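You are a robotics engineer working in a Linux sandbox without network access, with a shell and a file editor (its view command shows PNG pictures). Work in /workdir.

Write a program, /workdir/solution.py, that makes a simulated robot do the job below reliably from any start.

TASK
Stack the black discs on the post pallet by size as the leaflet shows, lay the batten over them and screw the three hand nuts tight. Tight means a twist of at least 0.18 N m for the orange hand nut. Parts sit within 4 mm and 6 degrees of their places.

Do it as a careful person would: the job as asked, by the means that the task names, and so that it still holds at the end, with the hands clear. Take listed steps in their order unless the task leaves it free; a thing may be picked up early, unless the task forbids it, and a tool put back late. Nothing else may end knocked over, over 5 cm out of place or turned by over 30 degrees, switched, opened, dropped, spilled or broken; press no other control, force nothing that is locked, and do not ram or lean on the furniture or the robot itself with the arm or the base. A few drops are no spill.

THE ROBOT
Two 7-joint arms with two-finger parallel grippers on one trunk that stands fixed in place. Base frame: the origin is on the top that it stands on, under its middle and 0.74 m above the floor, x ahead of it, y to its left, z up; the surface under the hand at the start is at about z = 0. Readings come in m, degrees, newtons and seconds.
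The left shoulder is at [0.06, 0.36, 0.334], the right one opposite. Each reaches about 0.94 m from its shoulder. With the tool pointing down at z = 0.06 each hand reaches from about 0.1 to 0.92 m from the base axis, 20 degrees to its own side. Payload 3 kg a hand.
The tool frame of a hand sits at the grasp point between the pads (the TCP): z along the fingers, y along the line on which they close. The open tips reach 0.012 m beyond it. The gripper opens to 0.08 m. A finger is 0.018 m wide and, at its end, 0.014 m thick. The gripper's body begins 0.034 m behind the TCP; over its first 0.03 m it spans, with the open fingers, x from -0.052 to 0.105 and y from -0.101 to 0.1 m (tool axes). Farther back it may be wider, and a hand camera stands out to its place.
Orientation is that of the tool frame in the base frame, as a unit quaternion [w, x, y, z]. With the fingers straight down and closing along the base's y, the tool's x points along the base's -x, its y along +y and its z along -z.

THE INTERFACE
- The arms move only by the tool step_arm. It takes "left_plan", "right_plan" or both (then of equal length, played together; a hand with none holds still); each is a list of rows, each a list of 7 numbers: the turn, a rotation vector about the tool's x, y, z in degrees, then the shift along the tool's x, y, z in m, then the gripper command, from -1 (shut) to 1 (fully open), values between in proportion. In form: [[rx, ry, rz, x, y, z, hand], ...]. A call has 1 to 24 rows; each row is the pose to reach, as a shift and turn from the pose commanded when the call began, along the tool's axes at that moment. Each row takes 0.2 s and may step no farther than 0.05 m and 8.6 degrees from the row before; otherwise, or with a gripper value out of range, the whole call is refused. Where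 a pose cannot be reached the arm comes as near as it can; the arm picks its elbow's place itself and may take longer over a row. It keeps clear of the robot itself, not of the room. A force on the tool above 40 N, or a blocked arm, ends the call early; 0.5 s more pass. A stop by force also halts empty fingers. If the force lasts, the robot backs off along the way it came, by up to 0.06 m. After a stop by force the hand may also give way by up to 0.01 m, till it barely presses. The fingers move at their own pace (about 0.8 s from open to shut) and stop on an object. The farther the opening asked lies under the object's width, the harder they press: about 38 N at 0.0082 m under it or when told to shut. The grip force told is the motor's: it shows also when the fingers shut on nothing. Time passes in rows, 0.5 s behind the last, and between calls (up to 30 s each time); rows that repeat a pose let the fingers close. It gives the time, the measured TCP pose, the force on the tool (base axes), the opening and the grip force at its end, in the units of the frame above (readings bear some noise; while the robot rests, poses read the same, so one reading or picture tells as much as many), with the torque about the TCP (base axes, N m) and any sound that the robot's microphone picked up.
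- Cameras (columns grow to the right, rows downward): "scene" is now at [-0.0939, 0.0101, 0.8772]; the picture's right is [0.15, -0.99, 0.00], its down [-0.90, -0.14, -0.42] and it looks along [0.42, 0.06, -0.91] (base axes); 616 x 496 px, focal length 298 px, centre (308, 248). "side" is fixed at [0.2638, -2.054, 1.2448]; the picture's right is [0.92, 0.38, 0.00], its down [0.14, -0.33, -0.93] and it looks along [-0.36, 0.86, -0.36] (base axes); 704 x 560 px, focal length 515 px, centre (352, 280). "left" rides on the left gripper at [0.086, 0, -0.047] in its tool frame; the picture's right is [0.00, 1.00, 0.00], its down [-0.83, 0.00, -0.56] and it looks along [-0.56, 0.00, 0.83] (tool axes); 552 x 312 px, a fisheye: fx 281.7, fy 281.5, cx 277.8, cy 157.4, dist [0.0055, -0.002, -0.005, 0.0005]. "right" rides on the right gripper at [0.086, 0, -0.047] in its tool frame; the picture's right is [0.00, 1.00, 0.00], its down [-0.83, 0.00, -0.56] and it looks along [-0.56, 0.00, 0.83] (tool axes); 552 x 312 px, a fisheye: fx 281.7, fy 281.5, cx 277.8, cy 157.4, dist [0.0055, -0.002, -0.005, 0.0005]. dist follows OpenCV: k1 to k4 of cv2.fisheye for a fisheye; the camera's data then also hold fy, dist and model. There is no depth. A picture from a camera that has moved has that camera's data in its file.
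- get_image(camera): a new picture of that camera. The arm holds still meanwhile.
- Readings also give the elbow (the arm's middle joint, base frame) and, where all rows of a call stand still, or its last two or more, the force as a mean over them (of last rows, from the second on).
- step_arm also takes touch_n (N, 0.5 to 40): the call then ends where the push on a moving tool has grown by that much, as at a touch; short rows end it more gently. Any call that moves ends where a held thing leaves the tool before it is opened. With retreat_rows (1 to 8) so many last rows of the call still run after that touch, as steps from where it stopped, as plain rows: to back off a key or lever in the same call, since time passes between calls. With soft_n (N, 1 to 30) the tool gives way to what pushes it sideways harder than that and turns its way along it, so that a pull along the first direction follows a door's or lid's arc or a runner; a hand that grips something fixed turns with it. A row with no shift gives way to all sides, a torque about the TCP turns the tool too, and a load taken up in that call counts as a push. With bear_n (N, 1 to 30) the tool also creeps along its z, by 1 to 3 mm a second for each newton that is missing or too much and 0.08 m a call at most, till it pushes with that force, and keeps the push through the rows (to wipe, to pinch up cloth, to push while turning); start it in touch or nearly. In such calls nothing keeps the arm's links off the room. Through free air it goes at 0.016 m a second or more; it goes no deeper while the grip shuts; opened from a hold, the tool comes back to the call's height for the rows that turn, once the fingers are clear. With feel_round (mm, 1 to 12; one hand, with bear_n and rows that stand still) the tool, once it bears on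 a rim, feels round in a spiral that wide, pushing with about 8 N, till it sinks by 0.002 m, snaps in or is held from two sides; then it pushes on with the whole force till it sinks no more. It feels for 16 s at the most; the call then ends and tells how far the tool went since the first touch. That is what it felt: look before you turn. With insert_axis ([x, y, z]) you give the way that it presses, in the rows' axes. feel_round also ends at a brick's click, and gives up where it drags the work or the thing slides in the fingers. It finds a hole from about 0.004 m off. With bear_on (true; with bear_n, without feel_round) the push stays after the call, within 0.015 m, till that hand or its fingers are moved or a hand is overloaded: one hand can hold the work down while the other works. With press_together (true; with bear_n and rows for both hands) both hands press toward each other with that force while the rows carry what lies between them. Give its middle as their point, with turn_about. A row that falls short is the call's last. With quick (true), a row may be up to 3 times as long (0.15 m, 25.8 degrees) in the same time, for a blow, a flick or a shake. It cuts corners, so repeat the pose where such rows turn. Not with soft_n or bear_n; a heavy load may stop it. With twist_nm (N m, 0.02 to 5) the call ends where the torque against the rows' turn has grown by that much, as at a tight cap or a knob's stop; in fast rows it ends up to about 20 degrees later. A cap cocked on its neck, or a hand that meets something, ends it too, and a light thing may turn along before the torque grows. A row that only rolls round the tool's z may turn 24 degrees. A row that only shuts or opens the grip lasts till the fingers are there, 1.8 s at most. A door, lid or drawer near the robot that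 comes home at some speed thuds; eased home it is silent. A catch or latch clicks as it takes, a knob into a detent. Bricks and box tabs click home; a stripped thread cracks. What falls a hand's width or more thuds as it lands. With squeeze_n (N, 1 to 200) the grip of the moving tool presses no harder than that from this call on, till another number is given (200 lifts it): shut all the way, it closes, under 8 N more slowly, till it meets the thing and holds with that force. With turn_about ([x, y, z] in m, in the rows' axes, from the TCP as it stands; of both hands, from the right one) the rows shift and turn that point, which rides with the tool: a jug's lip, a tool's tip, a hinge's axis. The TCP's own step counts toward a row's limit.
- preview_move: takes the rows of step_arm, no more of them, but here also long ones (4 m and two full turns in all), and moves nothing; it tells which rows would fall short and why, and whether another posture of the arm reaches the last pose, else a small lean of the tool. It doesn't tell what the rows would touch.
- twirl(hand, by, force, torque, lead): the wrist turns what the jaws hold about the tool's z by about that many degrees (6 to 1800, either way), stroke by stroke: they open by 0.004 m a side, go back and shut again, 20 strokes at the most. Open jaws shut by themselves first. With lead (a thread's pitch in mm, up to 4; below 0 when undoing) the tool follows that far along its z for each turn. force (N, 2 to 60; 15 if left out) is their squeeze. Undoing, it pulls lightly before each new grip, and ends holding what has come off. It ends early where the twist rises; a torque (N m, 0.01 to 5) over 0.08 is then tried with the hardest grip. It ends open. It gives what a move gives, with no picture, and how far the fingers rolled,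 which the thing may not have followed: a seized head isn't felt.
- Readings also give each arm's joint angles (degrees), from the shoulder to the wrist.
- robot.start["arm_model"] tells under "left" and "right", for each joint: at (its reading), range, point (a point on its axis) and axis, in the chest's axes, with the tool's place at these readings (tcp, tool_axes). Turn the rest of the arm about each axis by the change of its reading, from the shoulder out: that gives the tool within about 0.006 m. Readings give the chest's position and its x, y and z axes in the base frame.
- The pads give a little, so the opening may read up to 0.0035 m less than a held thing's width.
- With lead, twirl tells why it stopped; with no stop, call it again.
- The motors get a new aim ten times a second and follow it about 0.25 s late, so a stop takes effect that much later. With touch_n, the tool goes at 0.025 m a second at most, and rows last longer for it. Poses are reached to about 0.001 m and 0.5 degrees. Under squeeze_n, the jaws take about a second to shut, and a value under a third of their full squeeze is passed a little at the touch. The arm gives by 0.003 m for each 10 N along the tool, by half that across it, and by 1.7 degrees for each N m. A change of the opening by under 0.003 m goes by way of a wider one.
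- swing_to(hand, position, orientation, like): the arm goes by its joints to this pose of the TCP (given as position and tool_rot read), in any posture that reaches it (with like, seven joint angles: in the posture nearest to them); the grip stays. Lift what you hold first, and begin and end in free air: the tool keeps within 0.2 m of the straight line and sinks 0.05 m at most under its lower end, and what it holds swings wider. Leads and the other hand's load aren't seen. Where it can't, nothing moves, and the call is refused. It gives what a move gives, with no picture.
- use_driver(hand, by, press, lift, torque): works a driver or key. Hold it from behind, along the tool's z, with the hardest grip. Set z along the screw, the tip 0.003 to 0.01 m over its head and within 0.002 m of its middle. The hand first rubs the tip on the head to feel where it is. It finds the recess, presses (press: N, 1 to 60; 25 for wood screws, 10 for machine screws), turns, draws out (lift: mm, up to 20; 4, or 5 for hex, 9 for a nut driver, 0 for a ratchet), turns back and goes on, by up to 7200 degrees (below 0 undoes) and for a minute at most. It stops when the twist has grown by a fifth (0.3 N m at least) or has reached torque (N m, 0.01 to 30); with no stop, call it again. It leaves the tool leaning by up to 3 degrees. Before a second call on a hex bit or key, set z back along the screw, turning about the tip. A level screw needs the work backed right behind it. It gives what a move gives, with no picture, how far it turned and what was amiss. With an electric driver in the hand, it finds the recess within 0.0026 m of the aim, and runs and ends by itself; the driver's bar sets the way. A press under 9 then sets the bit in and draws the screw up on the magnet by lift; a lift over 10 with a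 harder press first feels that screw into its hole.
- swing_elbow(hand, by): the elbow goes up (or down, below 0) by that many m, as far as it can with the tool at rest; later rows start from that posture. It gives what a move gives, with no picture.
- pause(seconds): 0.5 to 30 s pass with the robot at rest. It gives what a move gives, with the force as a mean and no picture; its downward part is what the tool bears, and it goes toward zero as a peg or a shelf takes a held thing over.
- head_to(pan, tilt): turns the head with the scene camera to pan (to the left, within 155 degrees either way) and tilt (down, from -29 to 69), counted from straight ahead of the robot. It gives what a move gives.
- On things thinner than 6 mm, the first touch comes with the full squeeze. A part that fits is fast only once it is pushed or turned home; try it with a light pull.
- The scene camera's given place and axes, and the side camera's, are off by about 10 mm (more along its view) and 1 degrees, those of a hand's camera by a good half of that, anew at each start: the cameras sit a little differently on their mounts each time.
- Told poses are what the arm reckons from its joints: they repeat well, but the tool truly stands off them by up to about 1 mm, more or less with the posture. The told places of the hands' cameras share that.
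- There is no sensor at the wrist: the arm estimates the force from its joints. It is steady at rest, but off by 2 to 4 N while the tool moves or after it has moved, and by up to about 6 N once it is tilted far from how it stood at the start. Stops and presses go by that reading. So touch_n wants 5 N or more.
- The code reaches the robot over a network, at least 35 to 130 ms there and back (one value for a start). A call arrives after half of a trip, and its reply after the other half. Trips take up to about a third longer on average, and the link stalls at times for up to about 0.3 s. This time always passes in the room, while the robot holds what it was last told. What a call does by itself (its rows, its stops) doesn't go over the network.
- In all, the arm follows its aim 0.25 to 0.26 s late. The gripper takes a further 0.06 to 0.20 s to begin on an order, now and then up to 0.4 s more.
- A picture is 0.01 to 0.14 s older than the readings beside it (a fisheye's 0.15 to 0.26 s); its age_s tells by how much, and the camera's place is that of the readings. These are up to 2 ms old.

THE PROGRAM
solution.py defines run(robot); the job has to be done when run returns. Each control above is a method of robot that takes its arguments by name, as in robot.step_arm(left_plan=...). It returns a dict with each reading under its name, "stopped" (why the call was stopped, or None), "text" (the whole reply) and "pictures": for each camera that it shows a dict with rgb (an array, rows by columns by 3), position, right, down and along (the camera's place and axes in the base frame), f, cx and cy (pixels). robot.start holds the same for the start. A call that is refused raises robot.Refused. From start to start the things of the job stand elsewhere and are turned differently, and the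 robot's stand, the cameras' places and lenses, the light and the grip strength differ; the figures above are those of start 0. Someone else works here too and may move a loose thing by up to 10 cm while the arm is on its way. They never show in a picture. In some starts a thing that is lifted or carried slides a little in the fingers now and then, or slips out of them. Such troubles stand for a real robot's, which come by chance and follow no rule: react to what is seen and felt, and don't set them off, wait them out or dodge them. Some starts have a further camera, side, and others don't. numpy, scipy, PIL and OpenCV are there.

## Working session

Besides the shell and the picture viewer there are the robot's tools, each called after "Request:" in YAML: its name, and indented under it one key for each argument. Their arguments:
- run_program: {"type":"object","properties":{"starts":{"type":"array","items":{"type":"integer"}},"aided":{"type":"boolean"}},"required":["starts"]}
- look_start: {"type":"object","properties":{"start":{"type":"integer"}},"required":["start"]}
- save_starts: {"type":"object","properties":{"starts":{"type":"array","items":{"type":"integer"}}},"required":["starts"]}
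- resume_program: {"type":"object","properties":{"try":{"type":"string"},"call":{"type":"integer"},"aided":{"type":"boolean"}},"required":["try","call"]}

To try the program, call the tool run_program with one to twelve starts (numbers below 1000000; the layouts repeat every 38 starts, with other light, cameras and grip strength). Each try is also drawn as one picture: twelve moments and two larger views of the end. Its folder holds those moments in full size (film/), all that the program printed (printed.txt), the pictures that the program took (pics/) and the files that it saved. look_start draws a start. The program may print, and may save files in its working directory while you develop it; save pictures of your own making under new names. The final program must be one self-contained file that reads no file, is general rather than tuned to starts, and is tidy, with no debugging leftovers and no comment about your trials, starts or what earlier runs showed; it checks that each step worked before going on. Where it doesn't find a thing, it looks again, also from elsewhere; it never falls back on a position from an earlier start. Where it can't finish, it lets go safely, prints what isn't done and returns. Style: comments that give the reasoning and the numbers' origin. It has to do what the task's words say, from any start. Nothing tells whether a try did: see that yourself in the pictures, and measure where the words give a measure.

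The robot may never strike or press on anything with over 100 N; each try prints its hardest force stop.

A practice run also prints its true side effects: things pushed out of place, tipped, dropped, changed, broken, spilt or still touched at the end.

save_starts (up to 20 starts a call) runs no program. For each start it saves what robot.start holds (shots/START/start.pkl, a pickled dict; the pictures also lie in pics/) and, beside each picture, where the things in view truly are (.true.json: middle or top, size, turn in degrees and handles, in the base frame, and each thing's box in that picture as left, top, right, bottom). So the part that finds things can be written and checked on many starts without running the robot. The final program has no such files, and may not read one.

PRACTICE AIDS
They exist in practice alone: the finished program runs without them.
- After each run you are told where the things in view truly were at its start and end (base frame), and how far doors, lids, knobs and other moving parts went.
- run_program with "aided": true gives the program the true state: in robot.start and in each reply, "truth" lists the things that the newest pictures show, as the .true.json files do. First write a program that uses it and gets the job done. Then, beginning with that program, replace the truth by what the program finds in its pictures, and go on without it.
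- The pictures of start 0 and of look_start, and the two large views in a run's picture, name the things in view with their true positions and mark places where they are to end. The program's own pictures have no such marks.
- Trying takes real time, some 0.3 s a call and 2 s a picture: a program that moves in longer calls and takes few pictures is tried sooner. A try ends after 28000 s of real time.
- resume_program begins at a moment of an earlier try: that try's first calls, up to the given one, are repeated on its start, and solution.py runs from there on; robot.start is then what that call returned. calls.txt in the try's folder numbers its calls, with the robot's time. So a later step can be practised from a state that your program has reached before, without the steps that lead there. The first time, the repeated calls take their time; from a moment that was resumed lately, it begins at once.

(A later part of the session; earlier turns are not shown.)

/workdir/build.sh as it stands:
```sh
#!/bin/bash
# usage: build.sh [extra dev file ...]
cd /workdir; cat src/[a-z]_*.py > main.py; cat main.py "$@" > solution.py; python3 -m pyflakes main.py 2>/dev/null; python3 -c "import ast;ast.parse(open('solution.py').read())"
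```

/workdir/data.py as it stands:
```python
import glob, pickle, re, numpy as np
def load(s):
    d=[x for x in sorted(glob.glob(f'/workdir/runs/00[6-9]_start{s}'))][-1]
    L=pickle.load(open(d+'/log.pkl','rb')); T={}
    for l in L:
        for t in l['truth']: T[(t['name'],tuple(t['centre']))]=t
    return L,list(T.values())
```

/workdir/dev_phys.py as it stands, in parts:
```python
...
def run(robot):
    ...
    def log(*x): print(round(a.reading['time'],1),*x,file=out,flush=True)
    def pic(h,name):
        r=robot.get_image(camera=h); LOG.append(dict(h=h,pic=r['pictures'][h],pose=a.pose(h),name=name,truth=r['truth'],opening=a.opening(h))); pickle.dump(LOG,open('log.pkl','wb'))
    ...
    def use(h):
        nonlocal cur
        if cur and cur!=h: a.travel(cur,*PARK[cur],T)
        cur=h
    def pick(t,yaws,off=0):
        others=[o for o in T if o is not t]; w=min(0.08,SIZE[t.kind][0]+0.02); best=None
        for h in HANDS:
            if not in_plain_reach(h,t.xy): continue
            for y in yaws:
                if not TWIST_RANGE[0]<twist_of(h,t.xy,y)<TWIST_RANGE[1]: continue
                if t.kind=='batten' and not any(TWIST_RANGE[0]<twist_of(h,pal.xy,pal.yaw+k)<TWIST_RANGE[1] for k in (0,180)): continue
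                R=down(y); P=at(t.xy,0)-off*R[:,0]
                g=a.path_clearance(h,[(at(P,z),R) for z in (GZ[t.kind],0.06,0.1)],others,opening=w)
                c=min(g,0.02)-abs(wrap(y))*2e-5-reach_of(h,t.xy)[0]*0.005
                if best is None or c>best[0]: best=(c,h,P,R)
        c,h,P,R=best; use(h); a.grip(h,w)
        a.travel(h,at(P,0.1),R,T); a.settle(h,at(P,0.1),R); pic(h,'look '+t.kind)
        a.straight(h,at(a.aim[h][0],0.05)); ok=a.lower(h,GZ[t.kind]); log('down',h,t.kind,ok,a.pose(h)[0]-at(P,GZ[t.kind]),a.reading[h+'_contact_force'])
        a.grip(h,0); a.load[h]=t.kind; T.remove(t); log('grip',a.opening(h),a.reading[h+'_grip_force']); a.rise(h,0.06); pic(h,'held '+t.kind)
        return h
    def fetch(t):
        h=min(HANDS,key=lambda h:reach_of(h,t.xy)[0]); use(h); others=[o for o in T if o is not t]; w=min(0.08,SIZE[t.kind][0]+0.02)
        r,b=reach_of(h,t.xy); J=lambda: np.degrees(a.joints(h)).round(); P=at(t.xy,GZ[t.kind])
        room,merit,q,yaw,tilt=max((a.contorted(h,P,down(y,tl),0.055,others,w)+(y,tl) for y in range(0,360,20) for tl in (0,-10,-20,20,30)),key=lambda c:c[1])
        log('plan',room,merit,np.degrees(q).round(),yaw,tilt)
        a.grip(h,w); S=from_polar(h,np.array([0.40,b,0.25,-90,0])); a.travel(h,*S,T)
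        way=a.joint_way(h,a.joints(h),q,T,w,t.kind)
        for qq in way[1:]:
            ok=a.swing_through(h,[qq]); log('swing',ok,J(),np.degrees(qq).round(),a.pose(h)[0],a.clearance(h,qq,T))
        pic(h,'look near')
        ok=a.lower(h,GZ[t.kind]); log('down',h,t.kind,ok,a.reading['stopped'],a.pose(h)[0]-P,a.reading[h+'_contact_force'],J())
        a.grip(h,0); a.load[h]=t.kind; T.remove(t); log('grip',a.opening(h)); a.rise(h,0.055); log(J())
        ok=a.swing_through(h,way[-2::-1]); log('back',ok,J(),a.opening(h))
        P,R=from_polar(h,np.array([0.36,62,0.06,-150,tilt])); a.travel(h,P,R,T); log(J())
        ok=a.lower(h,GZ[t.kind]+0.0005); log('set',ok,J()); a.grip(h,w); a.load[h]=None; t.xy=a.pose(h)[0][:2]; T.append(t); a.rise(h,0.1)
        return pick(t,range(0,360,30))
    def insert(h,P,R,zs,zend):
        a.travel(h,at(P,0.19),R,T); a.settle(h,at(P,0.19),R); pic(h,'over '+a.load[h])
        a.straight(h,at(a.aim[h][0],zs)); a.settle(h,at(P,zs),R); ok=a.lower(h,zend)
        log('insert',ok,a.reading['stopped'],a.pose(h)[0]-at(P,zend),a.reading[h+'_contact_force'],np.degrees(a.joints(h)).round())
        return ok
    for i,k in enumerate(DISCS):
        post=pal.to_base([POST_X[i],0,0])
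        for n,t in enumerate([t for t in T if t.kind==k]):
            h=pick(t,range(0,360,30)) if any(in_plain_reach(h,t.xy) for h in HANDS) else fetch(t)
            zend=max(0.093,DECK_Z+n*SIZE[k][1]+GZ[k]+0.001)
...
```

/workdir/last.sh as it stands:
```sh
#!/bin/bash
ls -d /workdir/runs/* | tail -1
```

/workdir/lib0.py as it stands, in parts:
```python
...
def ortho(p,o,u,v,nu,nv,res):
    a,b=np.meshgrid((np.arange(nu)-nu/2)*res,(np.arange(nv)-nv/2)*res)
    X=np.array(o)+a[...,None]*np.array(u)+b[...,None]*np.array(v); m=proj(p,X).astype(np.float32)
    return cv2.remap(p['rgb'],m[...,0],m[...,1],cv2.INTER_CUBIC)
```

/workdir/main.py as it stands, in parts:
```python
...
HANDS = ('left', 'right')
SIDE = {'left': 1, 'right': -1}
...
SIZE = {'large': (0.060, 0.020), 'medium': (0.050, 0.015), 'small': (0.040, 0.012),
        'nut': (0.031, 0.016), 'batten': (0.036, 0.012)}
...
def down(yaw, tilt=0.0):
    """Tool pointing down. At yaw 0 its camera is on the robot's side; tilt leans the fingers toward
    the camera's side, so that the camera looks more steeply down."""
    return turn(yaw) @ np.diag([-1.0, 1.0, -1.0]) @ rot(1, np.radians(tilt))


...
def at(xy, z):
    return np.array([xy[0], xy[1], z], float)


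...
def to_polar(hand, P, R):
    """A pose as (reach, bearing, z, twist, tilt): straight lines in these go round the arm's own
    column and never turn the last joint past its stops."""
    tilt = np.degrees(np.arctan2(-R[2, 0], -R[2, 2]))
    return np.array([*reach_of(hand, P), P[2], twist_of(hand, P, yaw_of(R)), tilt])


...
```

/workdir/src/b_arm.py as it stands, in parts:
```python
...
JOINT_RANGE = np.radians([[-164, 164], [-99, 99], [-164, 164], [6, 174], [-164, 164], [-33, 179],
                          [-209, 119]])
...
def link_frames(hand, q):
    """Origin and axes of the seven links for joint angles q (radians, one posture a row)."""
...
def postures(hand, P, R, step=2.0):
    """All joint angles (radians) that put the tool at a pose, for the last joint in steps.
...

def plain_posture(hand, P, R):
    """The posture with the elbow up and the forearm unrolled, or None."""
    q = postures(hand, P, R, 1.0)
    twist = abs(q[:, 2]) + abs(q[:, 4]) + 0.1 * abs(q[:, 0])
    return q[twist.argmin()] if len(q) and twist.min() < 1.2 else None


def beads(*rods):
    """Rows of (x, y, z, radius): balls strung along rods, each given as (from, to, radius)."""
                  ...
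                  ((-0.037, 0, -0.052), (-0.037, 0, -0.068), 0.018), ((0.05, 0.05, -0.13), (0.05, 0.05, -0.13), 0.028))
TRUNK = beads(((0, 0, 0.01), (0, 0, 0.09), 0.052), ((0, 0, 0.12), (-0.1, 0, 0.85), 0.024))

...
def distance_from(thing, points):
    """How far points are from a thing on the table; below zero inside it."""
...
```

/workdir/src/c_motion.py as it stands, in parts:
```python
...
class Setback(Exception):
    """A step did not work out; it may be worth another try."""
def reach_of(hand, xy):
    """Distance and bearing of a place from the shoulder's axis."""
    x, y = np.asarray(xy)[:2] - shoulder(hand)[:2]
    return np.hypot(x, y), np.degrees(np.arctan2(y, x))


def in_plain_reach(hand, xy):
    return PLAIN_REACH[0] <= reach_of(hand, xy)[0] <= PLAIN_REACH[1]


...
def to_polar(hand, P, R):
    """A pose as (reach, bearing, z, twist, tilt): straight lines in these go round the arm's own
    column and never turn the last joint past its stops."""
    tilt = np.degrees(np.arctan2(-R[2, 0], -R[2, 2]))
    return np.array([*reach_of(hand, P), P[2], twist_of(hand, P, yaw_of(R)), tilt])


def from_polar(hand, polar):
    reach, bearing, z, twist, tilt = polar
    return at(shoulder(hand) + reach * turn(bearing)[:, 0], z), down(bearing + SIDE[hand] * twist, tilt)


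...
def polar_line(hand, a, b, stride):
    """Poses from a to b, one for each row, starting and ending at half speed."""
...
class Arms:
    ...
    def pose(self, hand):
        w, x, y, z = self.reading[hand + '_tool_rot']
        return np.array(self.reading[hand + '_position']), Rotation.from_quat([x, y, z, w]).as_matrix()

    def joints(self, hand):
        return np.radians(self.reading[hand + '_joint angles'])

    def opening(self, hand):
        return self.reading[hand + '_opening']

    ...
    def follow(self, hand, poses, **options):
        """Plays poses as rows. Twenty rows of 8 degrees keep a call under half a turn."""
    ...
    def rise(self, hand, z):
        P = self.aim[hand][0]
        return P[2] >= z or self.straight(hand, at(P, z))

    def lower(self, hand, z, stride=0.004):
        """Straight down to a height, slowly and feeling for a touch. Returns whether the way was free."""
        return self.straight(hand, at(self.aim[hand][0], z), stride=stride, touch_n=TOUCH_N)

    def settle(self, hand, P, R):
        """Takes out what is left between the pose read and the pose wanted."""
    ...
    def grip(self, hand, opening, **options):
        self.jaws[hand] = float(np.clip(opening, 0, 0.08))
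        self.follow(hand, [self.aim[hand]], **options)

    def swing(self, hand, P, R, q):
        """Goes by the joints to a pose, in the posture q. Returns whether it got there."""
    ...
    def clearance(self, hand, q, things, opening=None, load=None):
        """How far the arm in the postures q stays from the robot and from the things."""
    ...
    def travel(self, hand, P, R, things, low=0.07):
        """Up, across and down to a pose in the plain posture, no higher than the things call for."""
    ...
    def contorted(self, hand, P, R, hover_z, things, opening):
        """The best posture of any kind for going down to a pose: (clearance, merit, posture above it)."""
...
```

Request:
resume_program:
  try: "014_start0"
  call: 15
  aided: true

```text
start 0: the program ran to its end; ended at 36 s after 10 calls; force stops 0; side effects: dp large is still touched; picture: runs/015_start0/film.png
truly, at the start (base frame, m): post pallet middle [0.418, 0.099, 0.062], turned -82.0 degrees; large black disc middle [0.195, 0.408, 0.01], turned -44.0 degrees; large black disc middle [0.281, -0.154, 0.01], turned -141.0 degrees; large black disc middle [0.49, 0.328, 0.01], turned 36.0 degrees; medium black disc middle [0.361, -0.318, 0.008], turned -3.0 degrees; medium black disc middle [0.359, 0.372, 0.008], turned -158.0 degrees; medium black disc middle [0.528, -0.234, 0.008], turned 81.0 degrees; medium black disc middle [0.387, 0.571, 0.008], turned -15.0 degrees; small black disc middle [0.28, 0.507, 0.006], turned -12.0 degrees; small black disc middle [0.387, -0.192, 0.006], turned 93.0 degrees; small black disc middle [0.52, -0.124, 0.006], turned -114.0 degrees; small black disc middle [0.421, 0.449, 0.006], turned 146.0 degrees; small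 black disc middle [0.413, -0.417, 0.006], turned 137.0 degrees; clamp batten middle [0.182, 0.078, 0.006], turned -19.0 degrees; orange hand nut middle [0.161, -0.024, 0.008], turned -89.0 degrees; orange hand nut middle [0.246, -0.061, 0.008], turned 72.0 degrees
truly, at the end (base frame, m): post pallet middle [0.418, 0.099, 0.062], turned -82.0 degrees; large black disc middle [0.516, 0.323, 0.248], turned -82.0 degrees; large black disc middle [0.281, -0.154, 0.01], turned -141.0 degrees; large black disc middle [0.49, 0.328, 0.01], turned 36.0 degrees; medium black disc middle [0.361, -0.318, 0.008], turned -3.0 degrees; medium black disc middle [0.359, 0.372, 0.008], turned -158.0 degrees; medium black disc middle [0.528, -0.234, 0.008], turned 81.0 degrees; medium black disc middle [0.387, 0.571, 0.008], turned -15.0 degrees; small black disc middle [0.28, 0.507, 0.006], turned -12.0 degrees; small black disc middle [0.387, -0.192, 0.006], turned 93.0 degrees; small black disc middle [0.52, -0.124, 0.006], turned -114.0 degrees; small black disc middle [0.421, 0.449, 0.006], turned 146.0 degrees; small black disc middle [0.413, -0.417, 0.006], turned 137.0 degrees; clamp batten middle [0.182, 0.078, 0.006], turned -19.0 degrees; orange hand nut middle [0.161, -0.024, 0.008], turned -89.0 degrees; orange hand nut middle [0.246, -0.061, 0.008], turned 72.0 degrees
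```

```bash
cd /workdir && cat $(./last.sh)/log.txt | cut -c1-200
```

```text
REFUSED swing_to left [0.6033 0.4104 0.3367] [ -2.  -8.   6. 138.  95.   0. -31.] it found no way there; nothing moved
   # q1 tilt 50.0 False 0.0
REFUSED swing_to left [0.6033 0.4104 0.3367] [ -2.  -8.   6. 138.  95.   0. -31.] it found no way there; nothing moved
   # q1 again tilt 50.0 False 0.0
1 33.9 swing_to l {} [0.57   0.3872 0.299 ] F [-3.1, -1.8, -0.8] w 0.0593 [ -9  -4  18 134 127 -13 -24]  
   # half tilt 44.0 True 1.7
REFUSED swing_to left [0.6033 0.4104 0.3367] [ -2.  -8.   6. 138.  95.   0. -31.] it found no way there; nothing moved
   # q1 tilt 50.0 False 0.0
REFUSED swing_to left [0.5702 0.4337 0.3265] [  5. -15. -14. 145.  40.  24. -54.] it found no way there; nothing moved
   # q2 tilt 36.0 False 0.0
REFUSED swing_to left [0.4359 0.4968 0.25  ] [-20. -19.   0. 152.   0.  47. -90.] it found no way there; nothing moved
   # q3 tilt 0.0 False 0.0
2 35.4 swing_to l {} [0.5088 0.325  0.2553] F [-1.8, 0.5, 1.9] w 0.0593 [ -5  -1  20 131 150 -25  -6]  
   # q0 tilt 30.0 True 1.5
REFUSED swing_to left [0.4359 0.4968 0.25  ] [-20. -19.   0. 152.   0.  47. -90.] it found no way there; nothing moved
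   # q3 tilt 0.0 False 0.0
3 36.2 swing_to l {} [0.5088 0.3251 0.2553] F [-2.2, -0.3, 1.5] w 0.0593 [ -5  -1  20 131 151 -25  -7]  
   # q0 tilt 30.0 True 0.8
REFUSED swing_to left [0.5702 0.4337 0.3265] [  5. -15. -14. 145.  40.  24. -54.] it found no way there; nothing moved
   # q2 tilt 36.0 False 0.0
```

Request:
resume_program:
  try: "014_start0"
  call: 11
  aided: true

```text
start 0: the program ran to its end; ended at 51 s after 10 calls; force stops 0; side effects: none; picture: runs/016_start0/film.png
truly, at the start (base frame, m): post pallet middle [0.418, 0.099, 0.062], turned -82.0 degrees; large black disc middle [0.195, 0.408, 0.01], turned -44.0 degrees; large black disc middle [0.281, -0.154, 0.01], turned -141.0 degrees; large black disc middle [0.49, 0.328, 0.01], turned 36.0 degrees; medium black disc middle [0.361, -0.318, 0.008], turned -3.0 degrees; medium black disc middle [0.359, 0.372, 0.008], turned -158.0 degrees; medium black disc middle [0.528, -0.234, 0.008], turned 81.0 degrees; medium black disc middle [0.387, 0.571, 0.008], turned -15.0 degrees; small black disc middle [0.28, 0.507, 0.006], turned -12.0 degrees; small black disc middle [0.387, -0.192, 0.006], turned 93.0 degrees; small black disc middle [0.52, -0.124, 0.006], turned -114.0 degrees; small black disc middle [0.421, 0.449, 0.006], turned 146.0 degrees; small black disc middle [0.413, -0.417, 0.006], turned 137.0 degrees; clamp batten middle [0.182, 0.078, 0.006], turned -19.0 degrees; orange hand nut middle [0.161, -0.024, 0.008], turned -89.0 degrees; orange hand nut middle [0.246, -0.061, 0.008], turned 72.0 degrees
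truly, at the end (base frame, m): post pallet middle [0.418, 0.099, 0.062], turned -82.0 degrees; large black disc middle [0.195, 0.408, 0.01], turned -44.0 degrees; large black disc middle [0.281, -0.154, 0.01], turned -141.0 degrees; large black disc middle [0.49, 0.328, 0.01], turned 36.0 degrees; medium black disc middle [0.361, -0.318, 0.008], turned -3.0 degrees; medium black disc middle [0.359, 0.372, 0.008], turned -158.0 degrees; medium black disc middle [0.528, -0.234, 0.008], turned 81.0 degrees; medium black disc middle [0.387, 0.571, 0.008], turned -15.0 degrees; small black disc middle [0.28, 0.507, 0.006], turned -12.0 degrees; small black disc middle [0.387, -0.192, 0.006], turned 93.0 degrees; small black disc middle [0.52, -0.124, 0.006], turned -114.0 degrees; small black disc middle [0.456, 0.404, 0.006], turned 147.0 degrees; small black disc middle [0.413, -0.417, 0.006], turned 137.0 degrees; clamp batten middle [0.182, 0.078, 0.006], turned -19.0 degrees; orange hand nut middle [0.161, -0.024, 0.008], turned -89.0 degrees; orange hand nut middle [0.246, -0.061, 0.008], turned 72.0 degrees
```

```bash
cd /workdir && cat $(./last.sh)/log.txt | cut -c1-200; tail -3 $(./last.sh)/printed.txt
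```

```text
1 27.7 swing_to l {} [0.6033 0.4104 0.3365] F [-3.4, -1.0, -0.3] w 0.08 [ -7  -8  11 138  94   0 -30]  
   # q1 tilt 50.0 True 2.2
2 28.4 swing_to l {} [0.6033 0.4104 0.337 ] F [-3.3, -0.3, -0.4] w 0.08 [ -7  -8  11 138  95   0 -30]  
   # q1 again tilt 50.0 True 0.7
3 29.8 swing_to l {} [0.4346 0.4405 0.1277] F [-1.1, -2.0, 1.5] w 0.08 [ -6   6  10 150 121 -11  -7]  
   # half tilt 21.0 True 1.4
4 31.2 swing_to l {} [0.6031 0.4105 0.3361] F [-4.0, -0.6, 0.0] w 0.08 [ -6  -8  10 138  93   1 -28]  
   # q1 tilt 50.0 True 1.4
5 33.2 swing_to l {} [0.57   0.4341 0.3267] F [-1.7, -1.3, 2.0] w 0.08 [  5 -15 -14 145  40  24 -54]  
   # q2 tilt 36.0 True 2.0
6 34.9 swing_to l {} [0.4356 0.4974 0.2503] F [-0.9, -4.1, 0.4] w 0.08 [-20 -19   0 152   0  47 -90]  
   # q3 tilt 0.0 True 1.7
7 39.3 swing_to l {} [0.1946 0.408  0.0551] F [-0.2, -1.0, 0.4] w 0.08 [-10  21  13 159 152 -23  10]  
   # q0 tilt 20.0 True 4.4
8 43.6 swing_to l {} [0.4359 0.4973 0.2502] F [-1.3, -2.5, 0.2] w 0.08 [-22 -19   2 152   1  47 -91]  
   # q3 tilt 0.0 True 4.3
9 47.9 swing_to l {} [0.1946 0.4079 0.0547] F [-1.3, -3.4, 1.3] w 0.08 [-10  21  12 159 153 -22  10]  
   # q0 tilt 20.0 True 4.3
10 51.3 swing_to l {} [0.57   0.4336 0.3271] F [-4.2, 0.1, -0.8] w 0.08 [  5 -15 -14 145  40  24 -54]  
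   # q2 tilt 36.0 True 3.4
```

```bash
cd /workdir
ls src; tail -42 src/c_motion.py
```

```text
a_head.py
b_arm.py
c_motion.py
        room, poses = max(ways, key=lambda way: way[0])
        if room <= 0:
            raise Setback('no free way for the %s hand' % hand)
        if not self.follow(hand, poses):
            raise Setback('the %s hand was stopped on its way: %s' % (hand, self.reading['stopped']))

    def contorted(self, hand, P, R, hover_z, things, opening):
        """The best posture of any kind for going down to a pose: (clearance, merit, posture above it)."""
        def rated(z):
            q = postures(hand, at(P, z), R, 3.0)
            play = np.minimum(q - JOINT_RANGE[:, 0], JOINT_RANGE[:, 1] - q).min(1)
            keep = (play > 0.05) & (abs(q[:, 2]) < 1.6)
            q, play = q[keep], play[keep]
            room = self.clearance(hand, q, things, opening) if len(q) else np.zeros(0)
            return q, room, np.minimum(room, 0.03) + 0.1 * np.minimum(play, 0.2)

        (low, low_room, low_merit), (high, high_room, high_merit) = rated(P[2]), rated(hover_z)
        if not (len(low) and len(high)):
            return -1.0, -1.0, None
        # The rows go from the one posture to the other only if these are much alike.
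        merit = np.minimum(low_merit[:, None], high_merit) - 0.03 * norm(low[:, None] - high, axis=2)
        i, j = np.unravel_index(merit.argmax(), merit.shape)
        return min(low_room[i], high_room[j]), merit[i, j], high[j]

    def joint_way(self, hand, start, goal, things, opening, load):
        """Postures that lead from start to a cramped goal, by the roomiest of many detours near it."""
        detours = goal + np.random.default_rng(0).normal(0, 0.25, (150, 7))
        detours = detours.clip(JOINT_RANGE[:, 0] + 0.1, JOINT_RANGE[:, 1] - 0.1)
        ways = np.concatenate([np.linspace(start, detours, 13, axis=1)[:, 1:],
                               np.linspace(detours, goal, 7, axis=1)[:, 1:]], 1)
        room = np.array([self.clearance(hand, way, things, opening, load) for way in ways])
        room = np.minimum(room, link_frames(hand, ways)[-1][0][..., 2] - 0.03)
        best = (((0.06 - room).clip(0) ** 3).sum(1) + 1e-5 * norm(detours - goal, axis=1)).argmin()
        if room[best].min() < 0.002:
            raise Setback('no free way to a cramped place')
        return [start, *ways[best, 3:12:4], goal]

    def swing_through(self, hand, way):
        """Swings from posture to posture; short swings keep to the line that was checked."""
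        return all(self.swing(hand, *link_frames(hand, q)[-1], q) for q in way)
```

```bash
cd /workdir && cat > t1.py <<'E'
from data import *; from lib0 import *
L,T=load(0); sv=[l for l in L if l['name']=='survey']
ims=[]
# plane-sweep slices through the pole: both views blended at several heights
for z in (0.0,0.04,0.08,0.10,0.12):
    row=[]
    for p in (sv[2]['pic'],sv[6]['pic']):
        im=ortho(p,[0,0,z],[0,-1,0],[-1,0,0],300,300,0.0008); im=(255*(im/255.)**0.55).astype(np.uint8).copy()
        cv2.circle(im,(150,150),2,(255,0,255),-1); cv2.circle(im,(150,150),int(0.05/0.0008),(255,0,255),1); cv2.putText(im,str(z),(3,14),0,0.5,(255,255,0),1); row.append(im)
    ims.append(np.vstack(row))
Image.fromarray(np.hstack(ims)).save('v/m.png')
E
python3 t1.py
```

```text
(no output)
```

View /workdir/v/m.png

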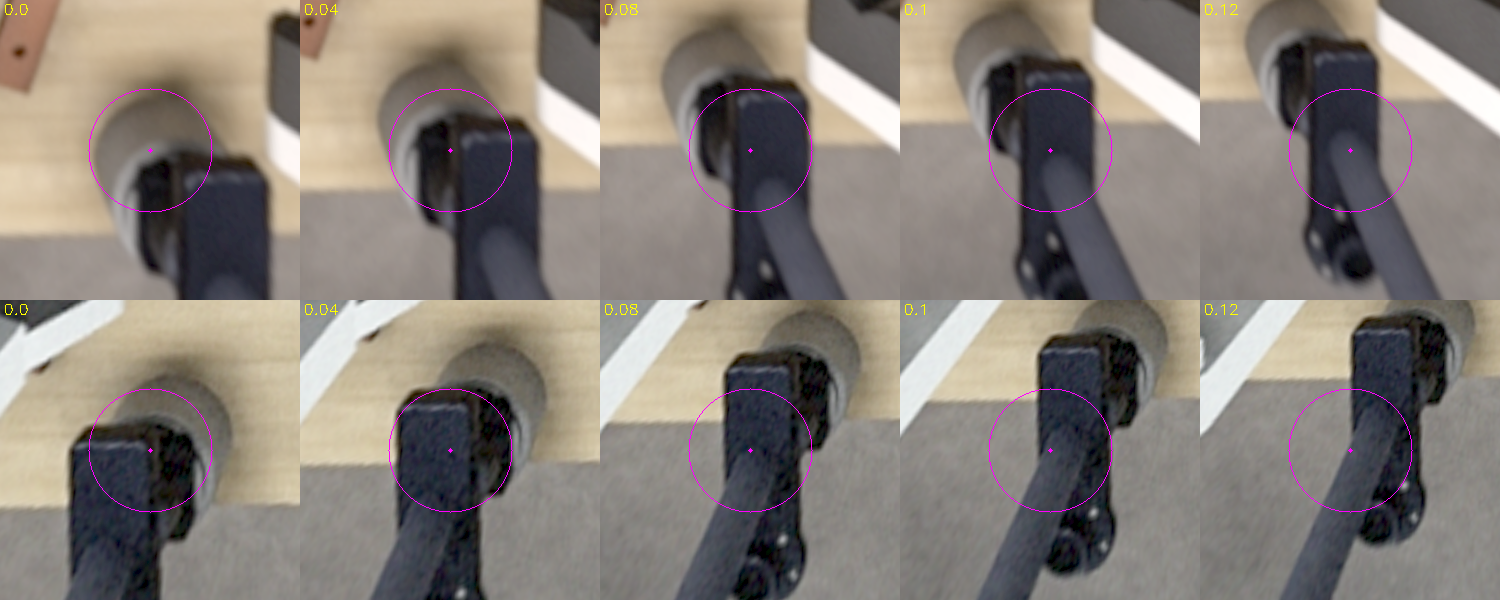

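```bash
cd /workdir && python3 - <<'E'
s=open('src/b_arm.py').read()
s=s.replace("TRUNK = beads(((0, 0, 0.01), (0, 0, 0.09), 0.052), ((0, 0, 0.12), (-0.1, 0, 0.85), 0.024))",
"""TRUNK = beads(((0, 0, 0.005), (0, 0, 0.035), 0.052), ((0, 0, 0.12), (-0.1, 0, 0.85), 0.022),     # foot and pole
              *[((-0.08, y, 0.09), (0.055, y, 0.09), 0.017) for y in (-0.012, 0.012)])             # their bracket""")
s=s.replace('''def plain_posture(hand, P, R):''','''def play_of(q):
    """How far (radians) postures stay from the nearest joint stop."""
    return np.minimum(q - JOINT_RANGE[:, 0], JOINT_RANGE[:, 1] - q).min(-1)


def plain_posture(hand, P, R):''')
open('src/b_arm.py','w').write(s)
s=open('src/c_motion.py').read()
i=s.index('    def contorted(')
s=s[:i]+'''    def best_posture(self, hand, P, R, hover_z, things, opening):
        """The best posture of any kind for going down to a pose: (merit, clearance, posture above it)."""
        def rated(z):
            q = postures(hand, at(P, z), R, 3.0)
            q = q[(play_of(q) > 0.05) & (abs(q[:, 2]) < 1.6)]
            room = self.clearance(hand, q, things, opening) if len(q) else np.zeros(0)
            return q, room, np.minimum(room, 0.025) + 0.1 * play_of(q).clip(0, 0.2) - 0.002 * abs(q[:, [2, 4]]).sum(1)

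        (low, low_room, low_merit), (high, high_room, high_merit) = rated(P[2]), rated(hover_z)
        if not (len(low) and len(high)):
            return -1.0, -1.0, None
        # The rows go from the one posture to the other only if these are much alike.
        merit = np.minimum(low_merit[:, None], high_merit) - 0.03 * norm(low[:, None] - high, axis=2)
        i, j = np.unravel_index(merit.argmax(), merit.shape)
        return merit[i, j], min(low_room[i], high_room[j]), high[j]

    def kept_posture_clearance(self, hand, q, poses, things, load):
        """The clearance along poses for an arm that starts in the posture q and keeps to its like."""
        chain = [q]
        for P, R in poses:
            options = postures(hand, P, R)
            options = options[play_of(options) > 0.06]
            jump = norm(options - chain[-1], axis=1)
            if not len(options) or jump.min() > 0.3:
                return -1.0
            chain.append(options[jump.argmin()])
        return self.clearance(hand, np.array(chain[1:]), things, load=load).min()

    def joint_way(self, hand, free, cramped, things):
        """Postures from a free one to a cramped one, by the roomiest of many detours near the latter."""
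        detours = cramped + np.random.default_rng(0).normal(0, 0.25, (150, 7))
        detours = detours.clip(JOINT_RANGE[:, 0] + 0.1, JOINT_RANGE[:, 1] - 0.1)
        ways = np.concatenate([np.linspace(free, detours, 13, axis=1)[:, 1:],
                               np.linspace(detours, cramped, 7, axis=1)[:, 1:]], 1)
        room = np.array([self.clearance(hand, way, things) for way in ways])
        room = np.minimum(room, link_frames(hand, ways)[-1][0][..., 2] - 0.03)
        best = (((0.06 - room).clip(0) ** 3).sum(1) + 1e-5 * norm(detours - cramped, axis=1)).argmin()
        if room[best].min() < 0.002:
            raise Setback('no free way to or from a cramped place')
        return [free, *ways[best, 3:12:4], cramped]

    def swing_through(self, hand, way):
        """Swings from posture to posture; short swings keep to the line that was checked."""
        if not all(self.swing(hand, *link_frames(hand, q)[-1], q) for q in way):
            raise Setback('the %s arm could not change its posture' % hand)

    def stage(self, hand):
        """A free pose ahead of the arm's column, high enough for changes of posture."""
        bearing = np.clip(SIDE[hand] * reach_of(hand, self.aim[hand][0])[1], -30, 60) * SIDE[hand]
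        return from_polar(hand, (0.40, bearing, 0.30, -90, 0))

    def straighten(self, hand, things):
        """Brings an empty hand back into the plain posture."""
        way = self.joint_way(hand, plain_posture(hand, *self.stage(hand)), self.joints(hand), things)
        self.swing_through(hand, way[-2::-1])


'''
open('src/c_motion.py','w').write(s)
s=open('dev_phys.py').read()
i=s.index('    def fetch(t):'); j=s.index('    def insert(')
s=s[:i]+'''    def fetch(t):
      while not any(in_plain_reach(h,t.xy) for h in HANDS):
        h=min(HANDS,key=lambda h:reach_of(h,t.xy)[0]); use(h); others=[o for o in T if o is not t]; w=min(0.08,SIZE[t.kind][0]+0.02)
        r,b=reach_of(h,t.xy); J=lambda: np.degrees(a.joints(h)).round(); P=at(t.xy,GZ[t.kind])
        merit,room,q,yaw,tilt=max((a.best_posture(h,P,down(y,tl),0.055,others,w)+(y,tl) for y in range(0,360,20) for tl in (0,-10,-20,20,30)),key=lambda c:c[0])
        log('plan',r,room,merit,np.degrees(q).round(),yaw,tilt)
        a.grip(h,w); a.travel(h,*a.stage(h),T)
        a.swing_through(h,a.joint_way(h,a.joints(h),q,T)[1:])
        pic(h,'look near')
        ok=a.lower(h,GZ[t.kind]); log('down',h,t.kind,ok,a.reading['stopped'],a.pose(h)[0]-P,a.reading[h+'_contact_force'],J())
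        a.grip(h,0); a.load[h]=t.kind; T.remove(t); log('grip',a.opening(h)); a.rise(h,0.055); log(J())
        c0=to_polar(h,*a.aim[h]); cand=[]
        for r2 in np.arange(r+0.04,0.45,0.02):
            for b2 in range(-100,101,4):
                xy=from_polar(h,(r2,b2,0,0,0))[0]
                if xy[0]>0.1 and abs(xy[1])<0.64 and min(distance_from(o,xy) for o in T)>SIZE[t.kind][0]/2+0.035: cand.append((10*max(0,0.34-r2)+norm(xy[:2]-t.xy),r2,b2))
        for n,(_,r2,b2) in enumerate(sorted(cand)):
            c1=c0.copy(); c1[:2]=r2,b2; c2=c1.copy(); c2[2]=GZ[t.kind]
            way=polar_line(h,c0,c1,0.015)
            if a.kept_posture_clearance(h,a.joints(h),way+polar_line(h,c1,c2,0.015),T,t.kind)>0.005: break
        log('spot',n,r2,b2); ok=a.follow(h,way); log('out',ok,J())
        ok=a.lower(h,GZ[t.kind]+0.0005); log('set',ok,J()); a.grip(h,w); a.load[h]=None; t.xy=a.pose(h)[0][:2]; T.append(t); a.rise(h,0.055)
        a.straighten(h,T); log('plain',J())
      return pick(t,range(0,360,30))
'''+s[j:]
s=s.replace("        a.travel(h,at(P,0.1),R,T); a.settle(h,at(P,0.1),R); pic(h,'look '+t.kind)\n","""        a.travel(h,at(P,0.1),R,T); a.settle(h,at(P,0.1),R); pic(h,'look '+t.kind)
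        seen=[np.array(x['centre'][:2]) for x in LOG[-1]['truth'] if t.kind in x['name'] and x['centre'][2]<0.02]
        new=min(seen,key=lambda c:norm(c-t.xy)) if seen else t.xy
        if 0.003<norm(new-t.xy)<0.11:
            log('moved',t.xy,new); t.xy=new
            return pick(t,yaws,off) if any(in_plain_reach(h,t.xy) for h in HANDS) else fetch(t)
""")
open('dev_phys.py','w').write(s)
E
./build.sh dev_log.py dev_phys.py
```

```text
(no output)
```

Request:
run_program:
  starts: [0]
  aided: true

```text
start 0: the program crashed; ended at 31 s after 15 calls; force stops 0; side effects: dp large is still touched; picture: runs/017_start0/film.png
truly, at the start (base frame, m): post pallet middle [0.418, 0.099, 0.062], turned -82.0 degrees; large black disc middle [0.195, 0.408, 0.01], turned -44.0 degrees; large black disc middle [0.281, -0.154, 0.01], turned -141.0 degrees; large black disc middle [0.49, 0.328, 0.01], turned 36.0 degrees; medium black disc middle [0.361, -0.318, 0.008], turned -3.0 degrees; medium black disc middle [0.359, 0.372, 0.008], turned -158.0 degrees; medium black disc middle [0.528, -0.234, 0.008], turned 81.0 degrees; medium black disc middle [0.387, 0.571, 0.008], turned -15.0 degrees; small black disc middle [0.28, 0.507, 0.006], turned -12.0 degrees; small black disc middle [0.387, -0.192, 0.006], turned 93.0 degrees; small black disc middle [0.52, -0.124, 0.006], turned -114.0 degrees; small black disc middle [0.421, 0.449, 0.006], turned 146.0 degrees; small black disc middle [0.413, -0.417, 0.006], turned 137.0 degrees; clamp batten middle [0.182, 0.078, 0.006], turned -19.0 degrees; orange hand nut middle [0.161, -0.024, 0.008], turned -89.0 degrees; orange hand nut middle [0.246, -0.061, 0.008], turned 72.0 degrees
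truly, at the end (base frame, m): post pallet middle [0.418, 0.099, 0.062], turned -82.0 degrees; large black disc middle [0.195, 0.408, 0.046], turned -44.0 degrees; large black disc middle [0.281, -0.154, 0.01], turned -141.0 degrees; large black disc middle [0.49, 0.328, 0.01], turned 36.0 degrees; medium black disc middle [0.361, -0.318, 0.008], turned -3.0 degrees; medium black disc middle [0.359, 0.372, 0.008], turned -158.0 degrees; medium black disc middle [0.528, -0.234, 0.008], turned 81.0 degrees; medium black disc middle [0.387, 0.571, 0.008], turned -15.0 degrees; small black disc middle [0.28, 0.507, 0.006], turned -12.0 degrees; small black disc middle [0.387, -0.192, 0.006], turned 93.0 degrees; small black disc middle [0.52, -0.124, 0.006], turned -114.0 degrees; small black disc middle [0.421, 0.449, 0.006], turned 146.0 degrees; small black disc middle [0.413, -0.417, 0.006], turned 137.0 degrees; clamp batten middle [0.182, 0.078, 0.006], turned -19.0 degrees; orange hand nut middle [0.161, -0.024, 0.008], turned -89.0 degrees; orange hand nut middle [0.246, -0.061, 0.008], turned 72.0 degrees
Traceback (most recent call last):
  File "solution.py", line 594, in run
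    h=pick(t,range(0,360,30)) if any(in_plain_reach(h,t.xy) for h in HANDS) else fetch(t)
                                                                                 ~~~~~^^^
  File "solution.py", line 582, in fetch
    log('spot',n,r2,b2); ok=a.follow(h,way); log('out',ok,J())
                            ~~~~~~~~^^^^^^^
  File "solution.py", line 360, in follow
    reading = self.robot.step_arm(**{hand + '_plan': np.array(rows).tolist()}, **options)
  File "solution.py", line 510, in call
    try: r=getattr(s.r,name)(**kw)
           ~~~~~~~~~~~~~~~~~^^^^^^
Refused: row 1 steps farther than a row can; nothing moved
```

```bash
cd /workdir; grep -v '^[0-9.]* \(grip\|down .* True\)' $(./last.sh)/out.txt | cut -c1-200; grep REFUSED $(./last.sh)/log.txt
```

```text
10.0 plan 0.14327944723511465 0.02380672691546368 0.02985576806806712 [-10.  21.  13. 159. 152. -22.  11.] 160 -20
30.2 [-11.  20.  15. 160. 151. -22.  12.]
30.2 spot 124 0.18327944723511466 -68
REFUSED step_arm left [] [] row 1 steps farther than a row can; nothing moved
```

```bash
cd /workdir && sed -i 's/np.arctan2(-R\[2, 0\], -R\[2, 2\])/np.arctan2(R[2, 0], -R[2, 2])/' src/c_motion.py && ./build.sh dev_log.py dev_phys.py && python3 -c "
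from main import *
c=np.array([.3,20,.1,-170,-20]); print(to_polar('left',*from_polar('left',c)),to_polar('right',*from_polar('right',c)))"
```

```text
[ 3.0e-01  2.0e+01  1.0e-01 -1.7e+02 -2.0e+01] [ 3.0e-01  2.0e+01  1.0e-01 -1.7e+02 -2.0e+01]
```

Request:
run_program:
  starts: [0]
  aided: true

```text
start 0: the program ran to its end; ended at 618 s after 441 calls; force stops 0; side effects: dp nut is still touched; picture: runs/018_start0/film.png
truly, at the start (base frame, m): post pallet middle [0.418, 0.099, 0.062], turned -82.0 degrees; large black disc middle [0.195, 0.408, 0.01], turned -44.0 degrees; large black disc middle [0.281, -0.154, 0.01], turned -141.0 degrees; large black disc middle [0.49, 0.328, 0.01], turned 36.0 degrees; medium black disc middle [0.361, -0.318, 0.008], turned -3.0 degrees; medium black disc middle [0.359, 0.372, 0.008], turned -158.0 degrees; medium black disc middle [0.528, -0.234, 0.008], turned 81.0 degrees; medium black disc middle [0.387, 0.571, 0.008], turned -15.0 degrees; small black disc middle [0.28, 0.507, 0.006], turned -12.0 degrees; small black disc middle [0.387, -0.192, 0.006], turned 93.0 degrees; small black disc middle [0.52, -0.124, 0.006], turned -114.0 degrees; small black disc middle [0.421, 0.449, 0.006], turned 146.0 degrees; small black disc middle [0.413, -0.417, 0.006], turned 137.0 degrees; clamp batten middle [0.182, 0.078, 0.006], turned -19.0 degrees; orange hand nut middle [0.161, -0.024, 0.008], turned -89.0 degrees; orange hand nut middle [0.246, -0.061, 0.008], turned 72.0 degrees
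truly, at the end (base frame, m): post pallet middle [0.418, 0.099, 0.062], turned -82.0 degrees; large black disc middle [0.405, 0.193, 0.044], turned -3.0 degrees; large black disc middle [0.404, 0.193, 0.064], turned -127.0 degrees; large black disc middle [0.405, 0.193, 0.084], turned 44.0 degrees; medium black disc middle [0.419, 0.099, 0.042], turned 5.0 degrees; medium black disc middle [0.419, 0.1, 0.057], turned -152.0 degrees; medium black disc middle [0.419, 0.099, 0.072], turned 88.0 degrees; medium black disc middle [0.419, 0.099, 0.087], turned -7.0 degrees; small black disc middle [0.431, 0.005, 0.04], turned -1.0 degrees; small black disc middle [0.431, 0.006, 0.052], turned 101.0 degrees; small black disc middle [0.432, 0.006, 0.064], turned -166.0 degrees; small black disc middle [0.432, 0.005, 0.076], turned 153.0 degrees; small black disc middle [0.432, 0.005, 0.088], turned 145.0 degrees; clamp batten middle [0.419, 0.098, 0.1], turned 98.0 degrees; orange hand nut middle [0.418, 0.099, 0.121], turned 158.0 degrees; orange hand nut middle [0.246, -0.061, 0.008], turned 72.0 degrees
```

```bash
cd /workdir; grep -v '^[0-9.]* \(grip\|down .* True\)' $(./last.sh)/out.txt | cut -c1-200; grep REFUSED $(./last.sh)/log.txt
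```

```text
9.9 plan 0.14327944723511465 0.02380672691546368 0.02985576806806712 [-10.  21.  13. 159. 152. -22.  11.] 160 -20
30.0 [-12.  21.  15. 159. 151. -23.  12.]
30.0 spot 64 0.20327944723511465 16
32.6 out True [-15.  25.  17. 149. 150. -29.   7.]
35.0 set True [-11.  31.  13. 148. 146. -25.  12.]
45.8 plain [-16. -24.   0. 148.   0.  55. -90.]
45.8 plan 0.20306021274489008 0.03820927097781761 0.03367868989125545 [  24.   22.  -11.  155.  149.  -20. -196.] 300 20
64.5 [  12.   21.    3.  157.  137.  -22. -183.]
64.5 spot 11 0.2830602127448901 52
68.4 out True [ -37.   26.    7.  143.  139.  -30. -195.]
70.8 set True [ -33.   32.    4.  142.  134.  -26. -189.]
81.5 plain [-52. -24.  -0. 148.   0.  55. -90.]
81.5 plan 0.2829303978012967 0.026717262069073645 0.039554311952278 [-52.  10.  -1. 156.   5.  44.   2.] 60 30
101.8 [-50.  10.  -3. 156.   6.  44.   1.]
101.8 spot 0 0.3429303978012967 52
103.5 out True [-50.  16.  -3. 145.   6.  49.   2.]
105.9 set True [-50.  22.  -3. 144.   7.  44.   1.]
116.4 plain [-51. -24.  -1. 148.  -0.  56. -90.]
142.5 insert True None [ 0.     -0.0003 -0.0004] [-1.3, -2.2, 1.4] [-31.   7.  53. 158. -21.  18.  49.]
173.5 insert True None [-0.0004  0.0003 -0.0004] [-1.3, -3.2, 1.8] [-35.   8.  56. 158. -22.  18.  49.]
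199.8 insert True None [-0.0005  0.0003  0.0001] [-2.9, -2.1, 0.2] [-84. -10. 116. 158.  29.  20.  14.]
232.4 insert True None [ 0.0004 -0.0003  0.    ] [-1.7, -2.9, 1.0] [-85. -20. 127. 146.  37.  27.  17.]
235.3 plan 0.2992407057871639 0.02553332099679075 0.039891186517679034 [ -1.  12.  -1. 153.  -1.  45.  -1.] 0 30
260.5 [ -2.  12.  -0. 153.  -1.  45.  -1.]
260.5 spot 0 0.33924070578716387 0
261.9 out True [ -0.  16.   1. 146.  -1.  49.  -1.]
264.5 set True [ -0.  22.   0. 144.  -2.  44.  -1.]
273.6 plain [  1. -24.  -1. 148.  -0.  56. -90.]
299.2 insert True None [ 0.      0.0009 -0.0003] [-2.0, -2.6, 1.8] [ -0.  13.  33. 148. -19.  22.  58.]
333.2 insert True None [-0.0004 -0.0003  0.    ] [0.7, 0.2, -0.7] [ 38.  28.  14. 120. -11.  33.  52.]
367.2 insert True None [ 0.0002  0.0005 -0.0001] [-1.9, -2.3, 2.9] [  9.  11.  25. 148. -13.  22.  53.]
369.5 plan 0.264592138961081 0.02453332099679088 0.03855256896974693 [-37.   8.   2. 159.   3.  43.   2.] 40 30
391.5 [-35.   8.   0. 159.   4.  43.   2.]
391.5 spot 0 0.34459213896108104 32
393.5 out True [-34.  16.   1. 145.   3.  49.   2.]
396.1 set True [-34.  23.   0. 143.   4.  44.   2.]
405.2 plain [-29. -24.  -3. 148.  -2.  56. -89.]
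431.2 insert True None [-0.      0.0001  0.0003] [-3.0, -2.6, 2.4] [ 11.  22.  31. 134. -23.  29.  68.]
465.5 insert True None [-0.0003  0.0008  0.0002] [0.9, -0.5, -0.5] [ 28.  20.  16. 133. -12.  27.  45.]
492.1 insert True None [ 0.0002  0.0003 -0.0004] [1.0, -0.9, -0.9] [ 30.  20.  14. 133. -10.  28.  44.]
528.3 insert True None [0.0003 0.0003 0.    ] [-2.5, -1.5, 3.2] [ 20.  20.  22. 134. -17.  28.  64.]
563.7 insert True None [-0.0004  0.0002 -0.0003] [0.8, -0.5, -1.1] [ 42.  19.   2. 133.  -2.  28.  39.]
591.8 insert True None [ 0.0003 -0.0003 -0.0003] [0.7, -1.2, -0.4] [ 42.  28.  11. 116.  -9.  37. -38.]
617.7 insert False stopped in row 6 (right hand): the force on the tool changed by as much as was asked; the commanded pose now lies on the row's line, as far along as the tool got [-0.0001  0.0003  0
```

```bash
cd /workdir
D=$(./last.sh); tail -1 $D/out.txt; tail -7 $D/log.txt | cut -c1-250; ls -l --time-style=full-iso $D/pics/*.png | awk '{print $7,$9}' | sed 's/\.[0-9]* .*pics\// /' | awk 'NR%5==0' | tr '\n' ';'; python3 - <<'E'
import pickle,numpy as np,cv2
from PIL import Image
L=pickle.load(open('/workdir/runs/018_start0/log.pkl','rb'))
sel=[l for l in L if l['name']=='look near'][:1]+[l for l in L if l['name']=='over medium'][2:3]+[l for l in L if l['name']=='over small'][-1:]+L[-9:]
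ims=[]
for l in sel:
    im=l['pic']['rgb'].copy(); cv2.putText(im,l['name'],(3,14),0,0.5,(255,255,0),1); ims.append(im)
Image.fromarray(np.vstack([np.hstack(ims[i:i+3]) for i in range(0,12,3)])).save('/workdir/v/m.png')
E
```

```text
617.7 insert False stopped in row 6 (right hand): the force on the tool changed by as much as was asked; the commanded pose now lies on the row's line, as far along as the tool got [-0.0001  0.0003  0.0096] [-1.0, -0.4, 1.0] [ 47.  23.   5. 120.  -3.  37.  46.]
435 get_image r
436 613.6 step_arm r {'right_plan': 2} [0.4182 0.099  0.146 ] F [0.1, -0.9, 0.0] w 0.0296 [ 47  21   5 120  -3  39  46]  
437 614.4 step_arm r {'right_plan': 1} [0.418  0.0989 0.146 ] F [0.3, -0.5, -0.4] w 0.0296 [ 47  21   5 120  -3  39  46]  
438 615.1 step_arm r {'right_plan': 1} [0.418  0.0989 0.1459] F [0.3, -0.7, -0.1] w 0.0296 [ 47  21   5 120  -3  39  46]  
439 615.9 step_arm r {'right_plan': 1} [0.418  0.099  0.1458] F [-0.1, -1.0, 0.0] w 0.0296 [ 47  21   5 120  -3  39  46]  
440 617.7 step_arm r {'right_plan': 7, 'touch_n': 7} [0.4179 0.0993 0.1296] F [-1.0, -0.4, 1.0] w 0.0296 [ 47  23   5 120  -3  37  46] stopped in row 6 (right hand): the force on the tool changed by as much as was asked; the commanded pose now lies o
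441 get_image r
00:00:00 015_left.png;00:00:00 096_left.png;00:00:00 133_left.png;00:00:00 166_left.png;00:00:00 214_left.png;00:00:00 247_right.png;00:00:00 279_left.png;00:00:00 323_left.png;00:00:00 359_right.png;00:00:00 392_left.png;00:00:00 425_right.png;00:00:00 457_right.png;00:00:00 483_right.png;
```

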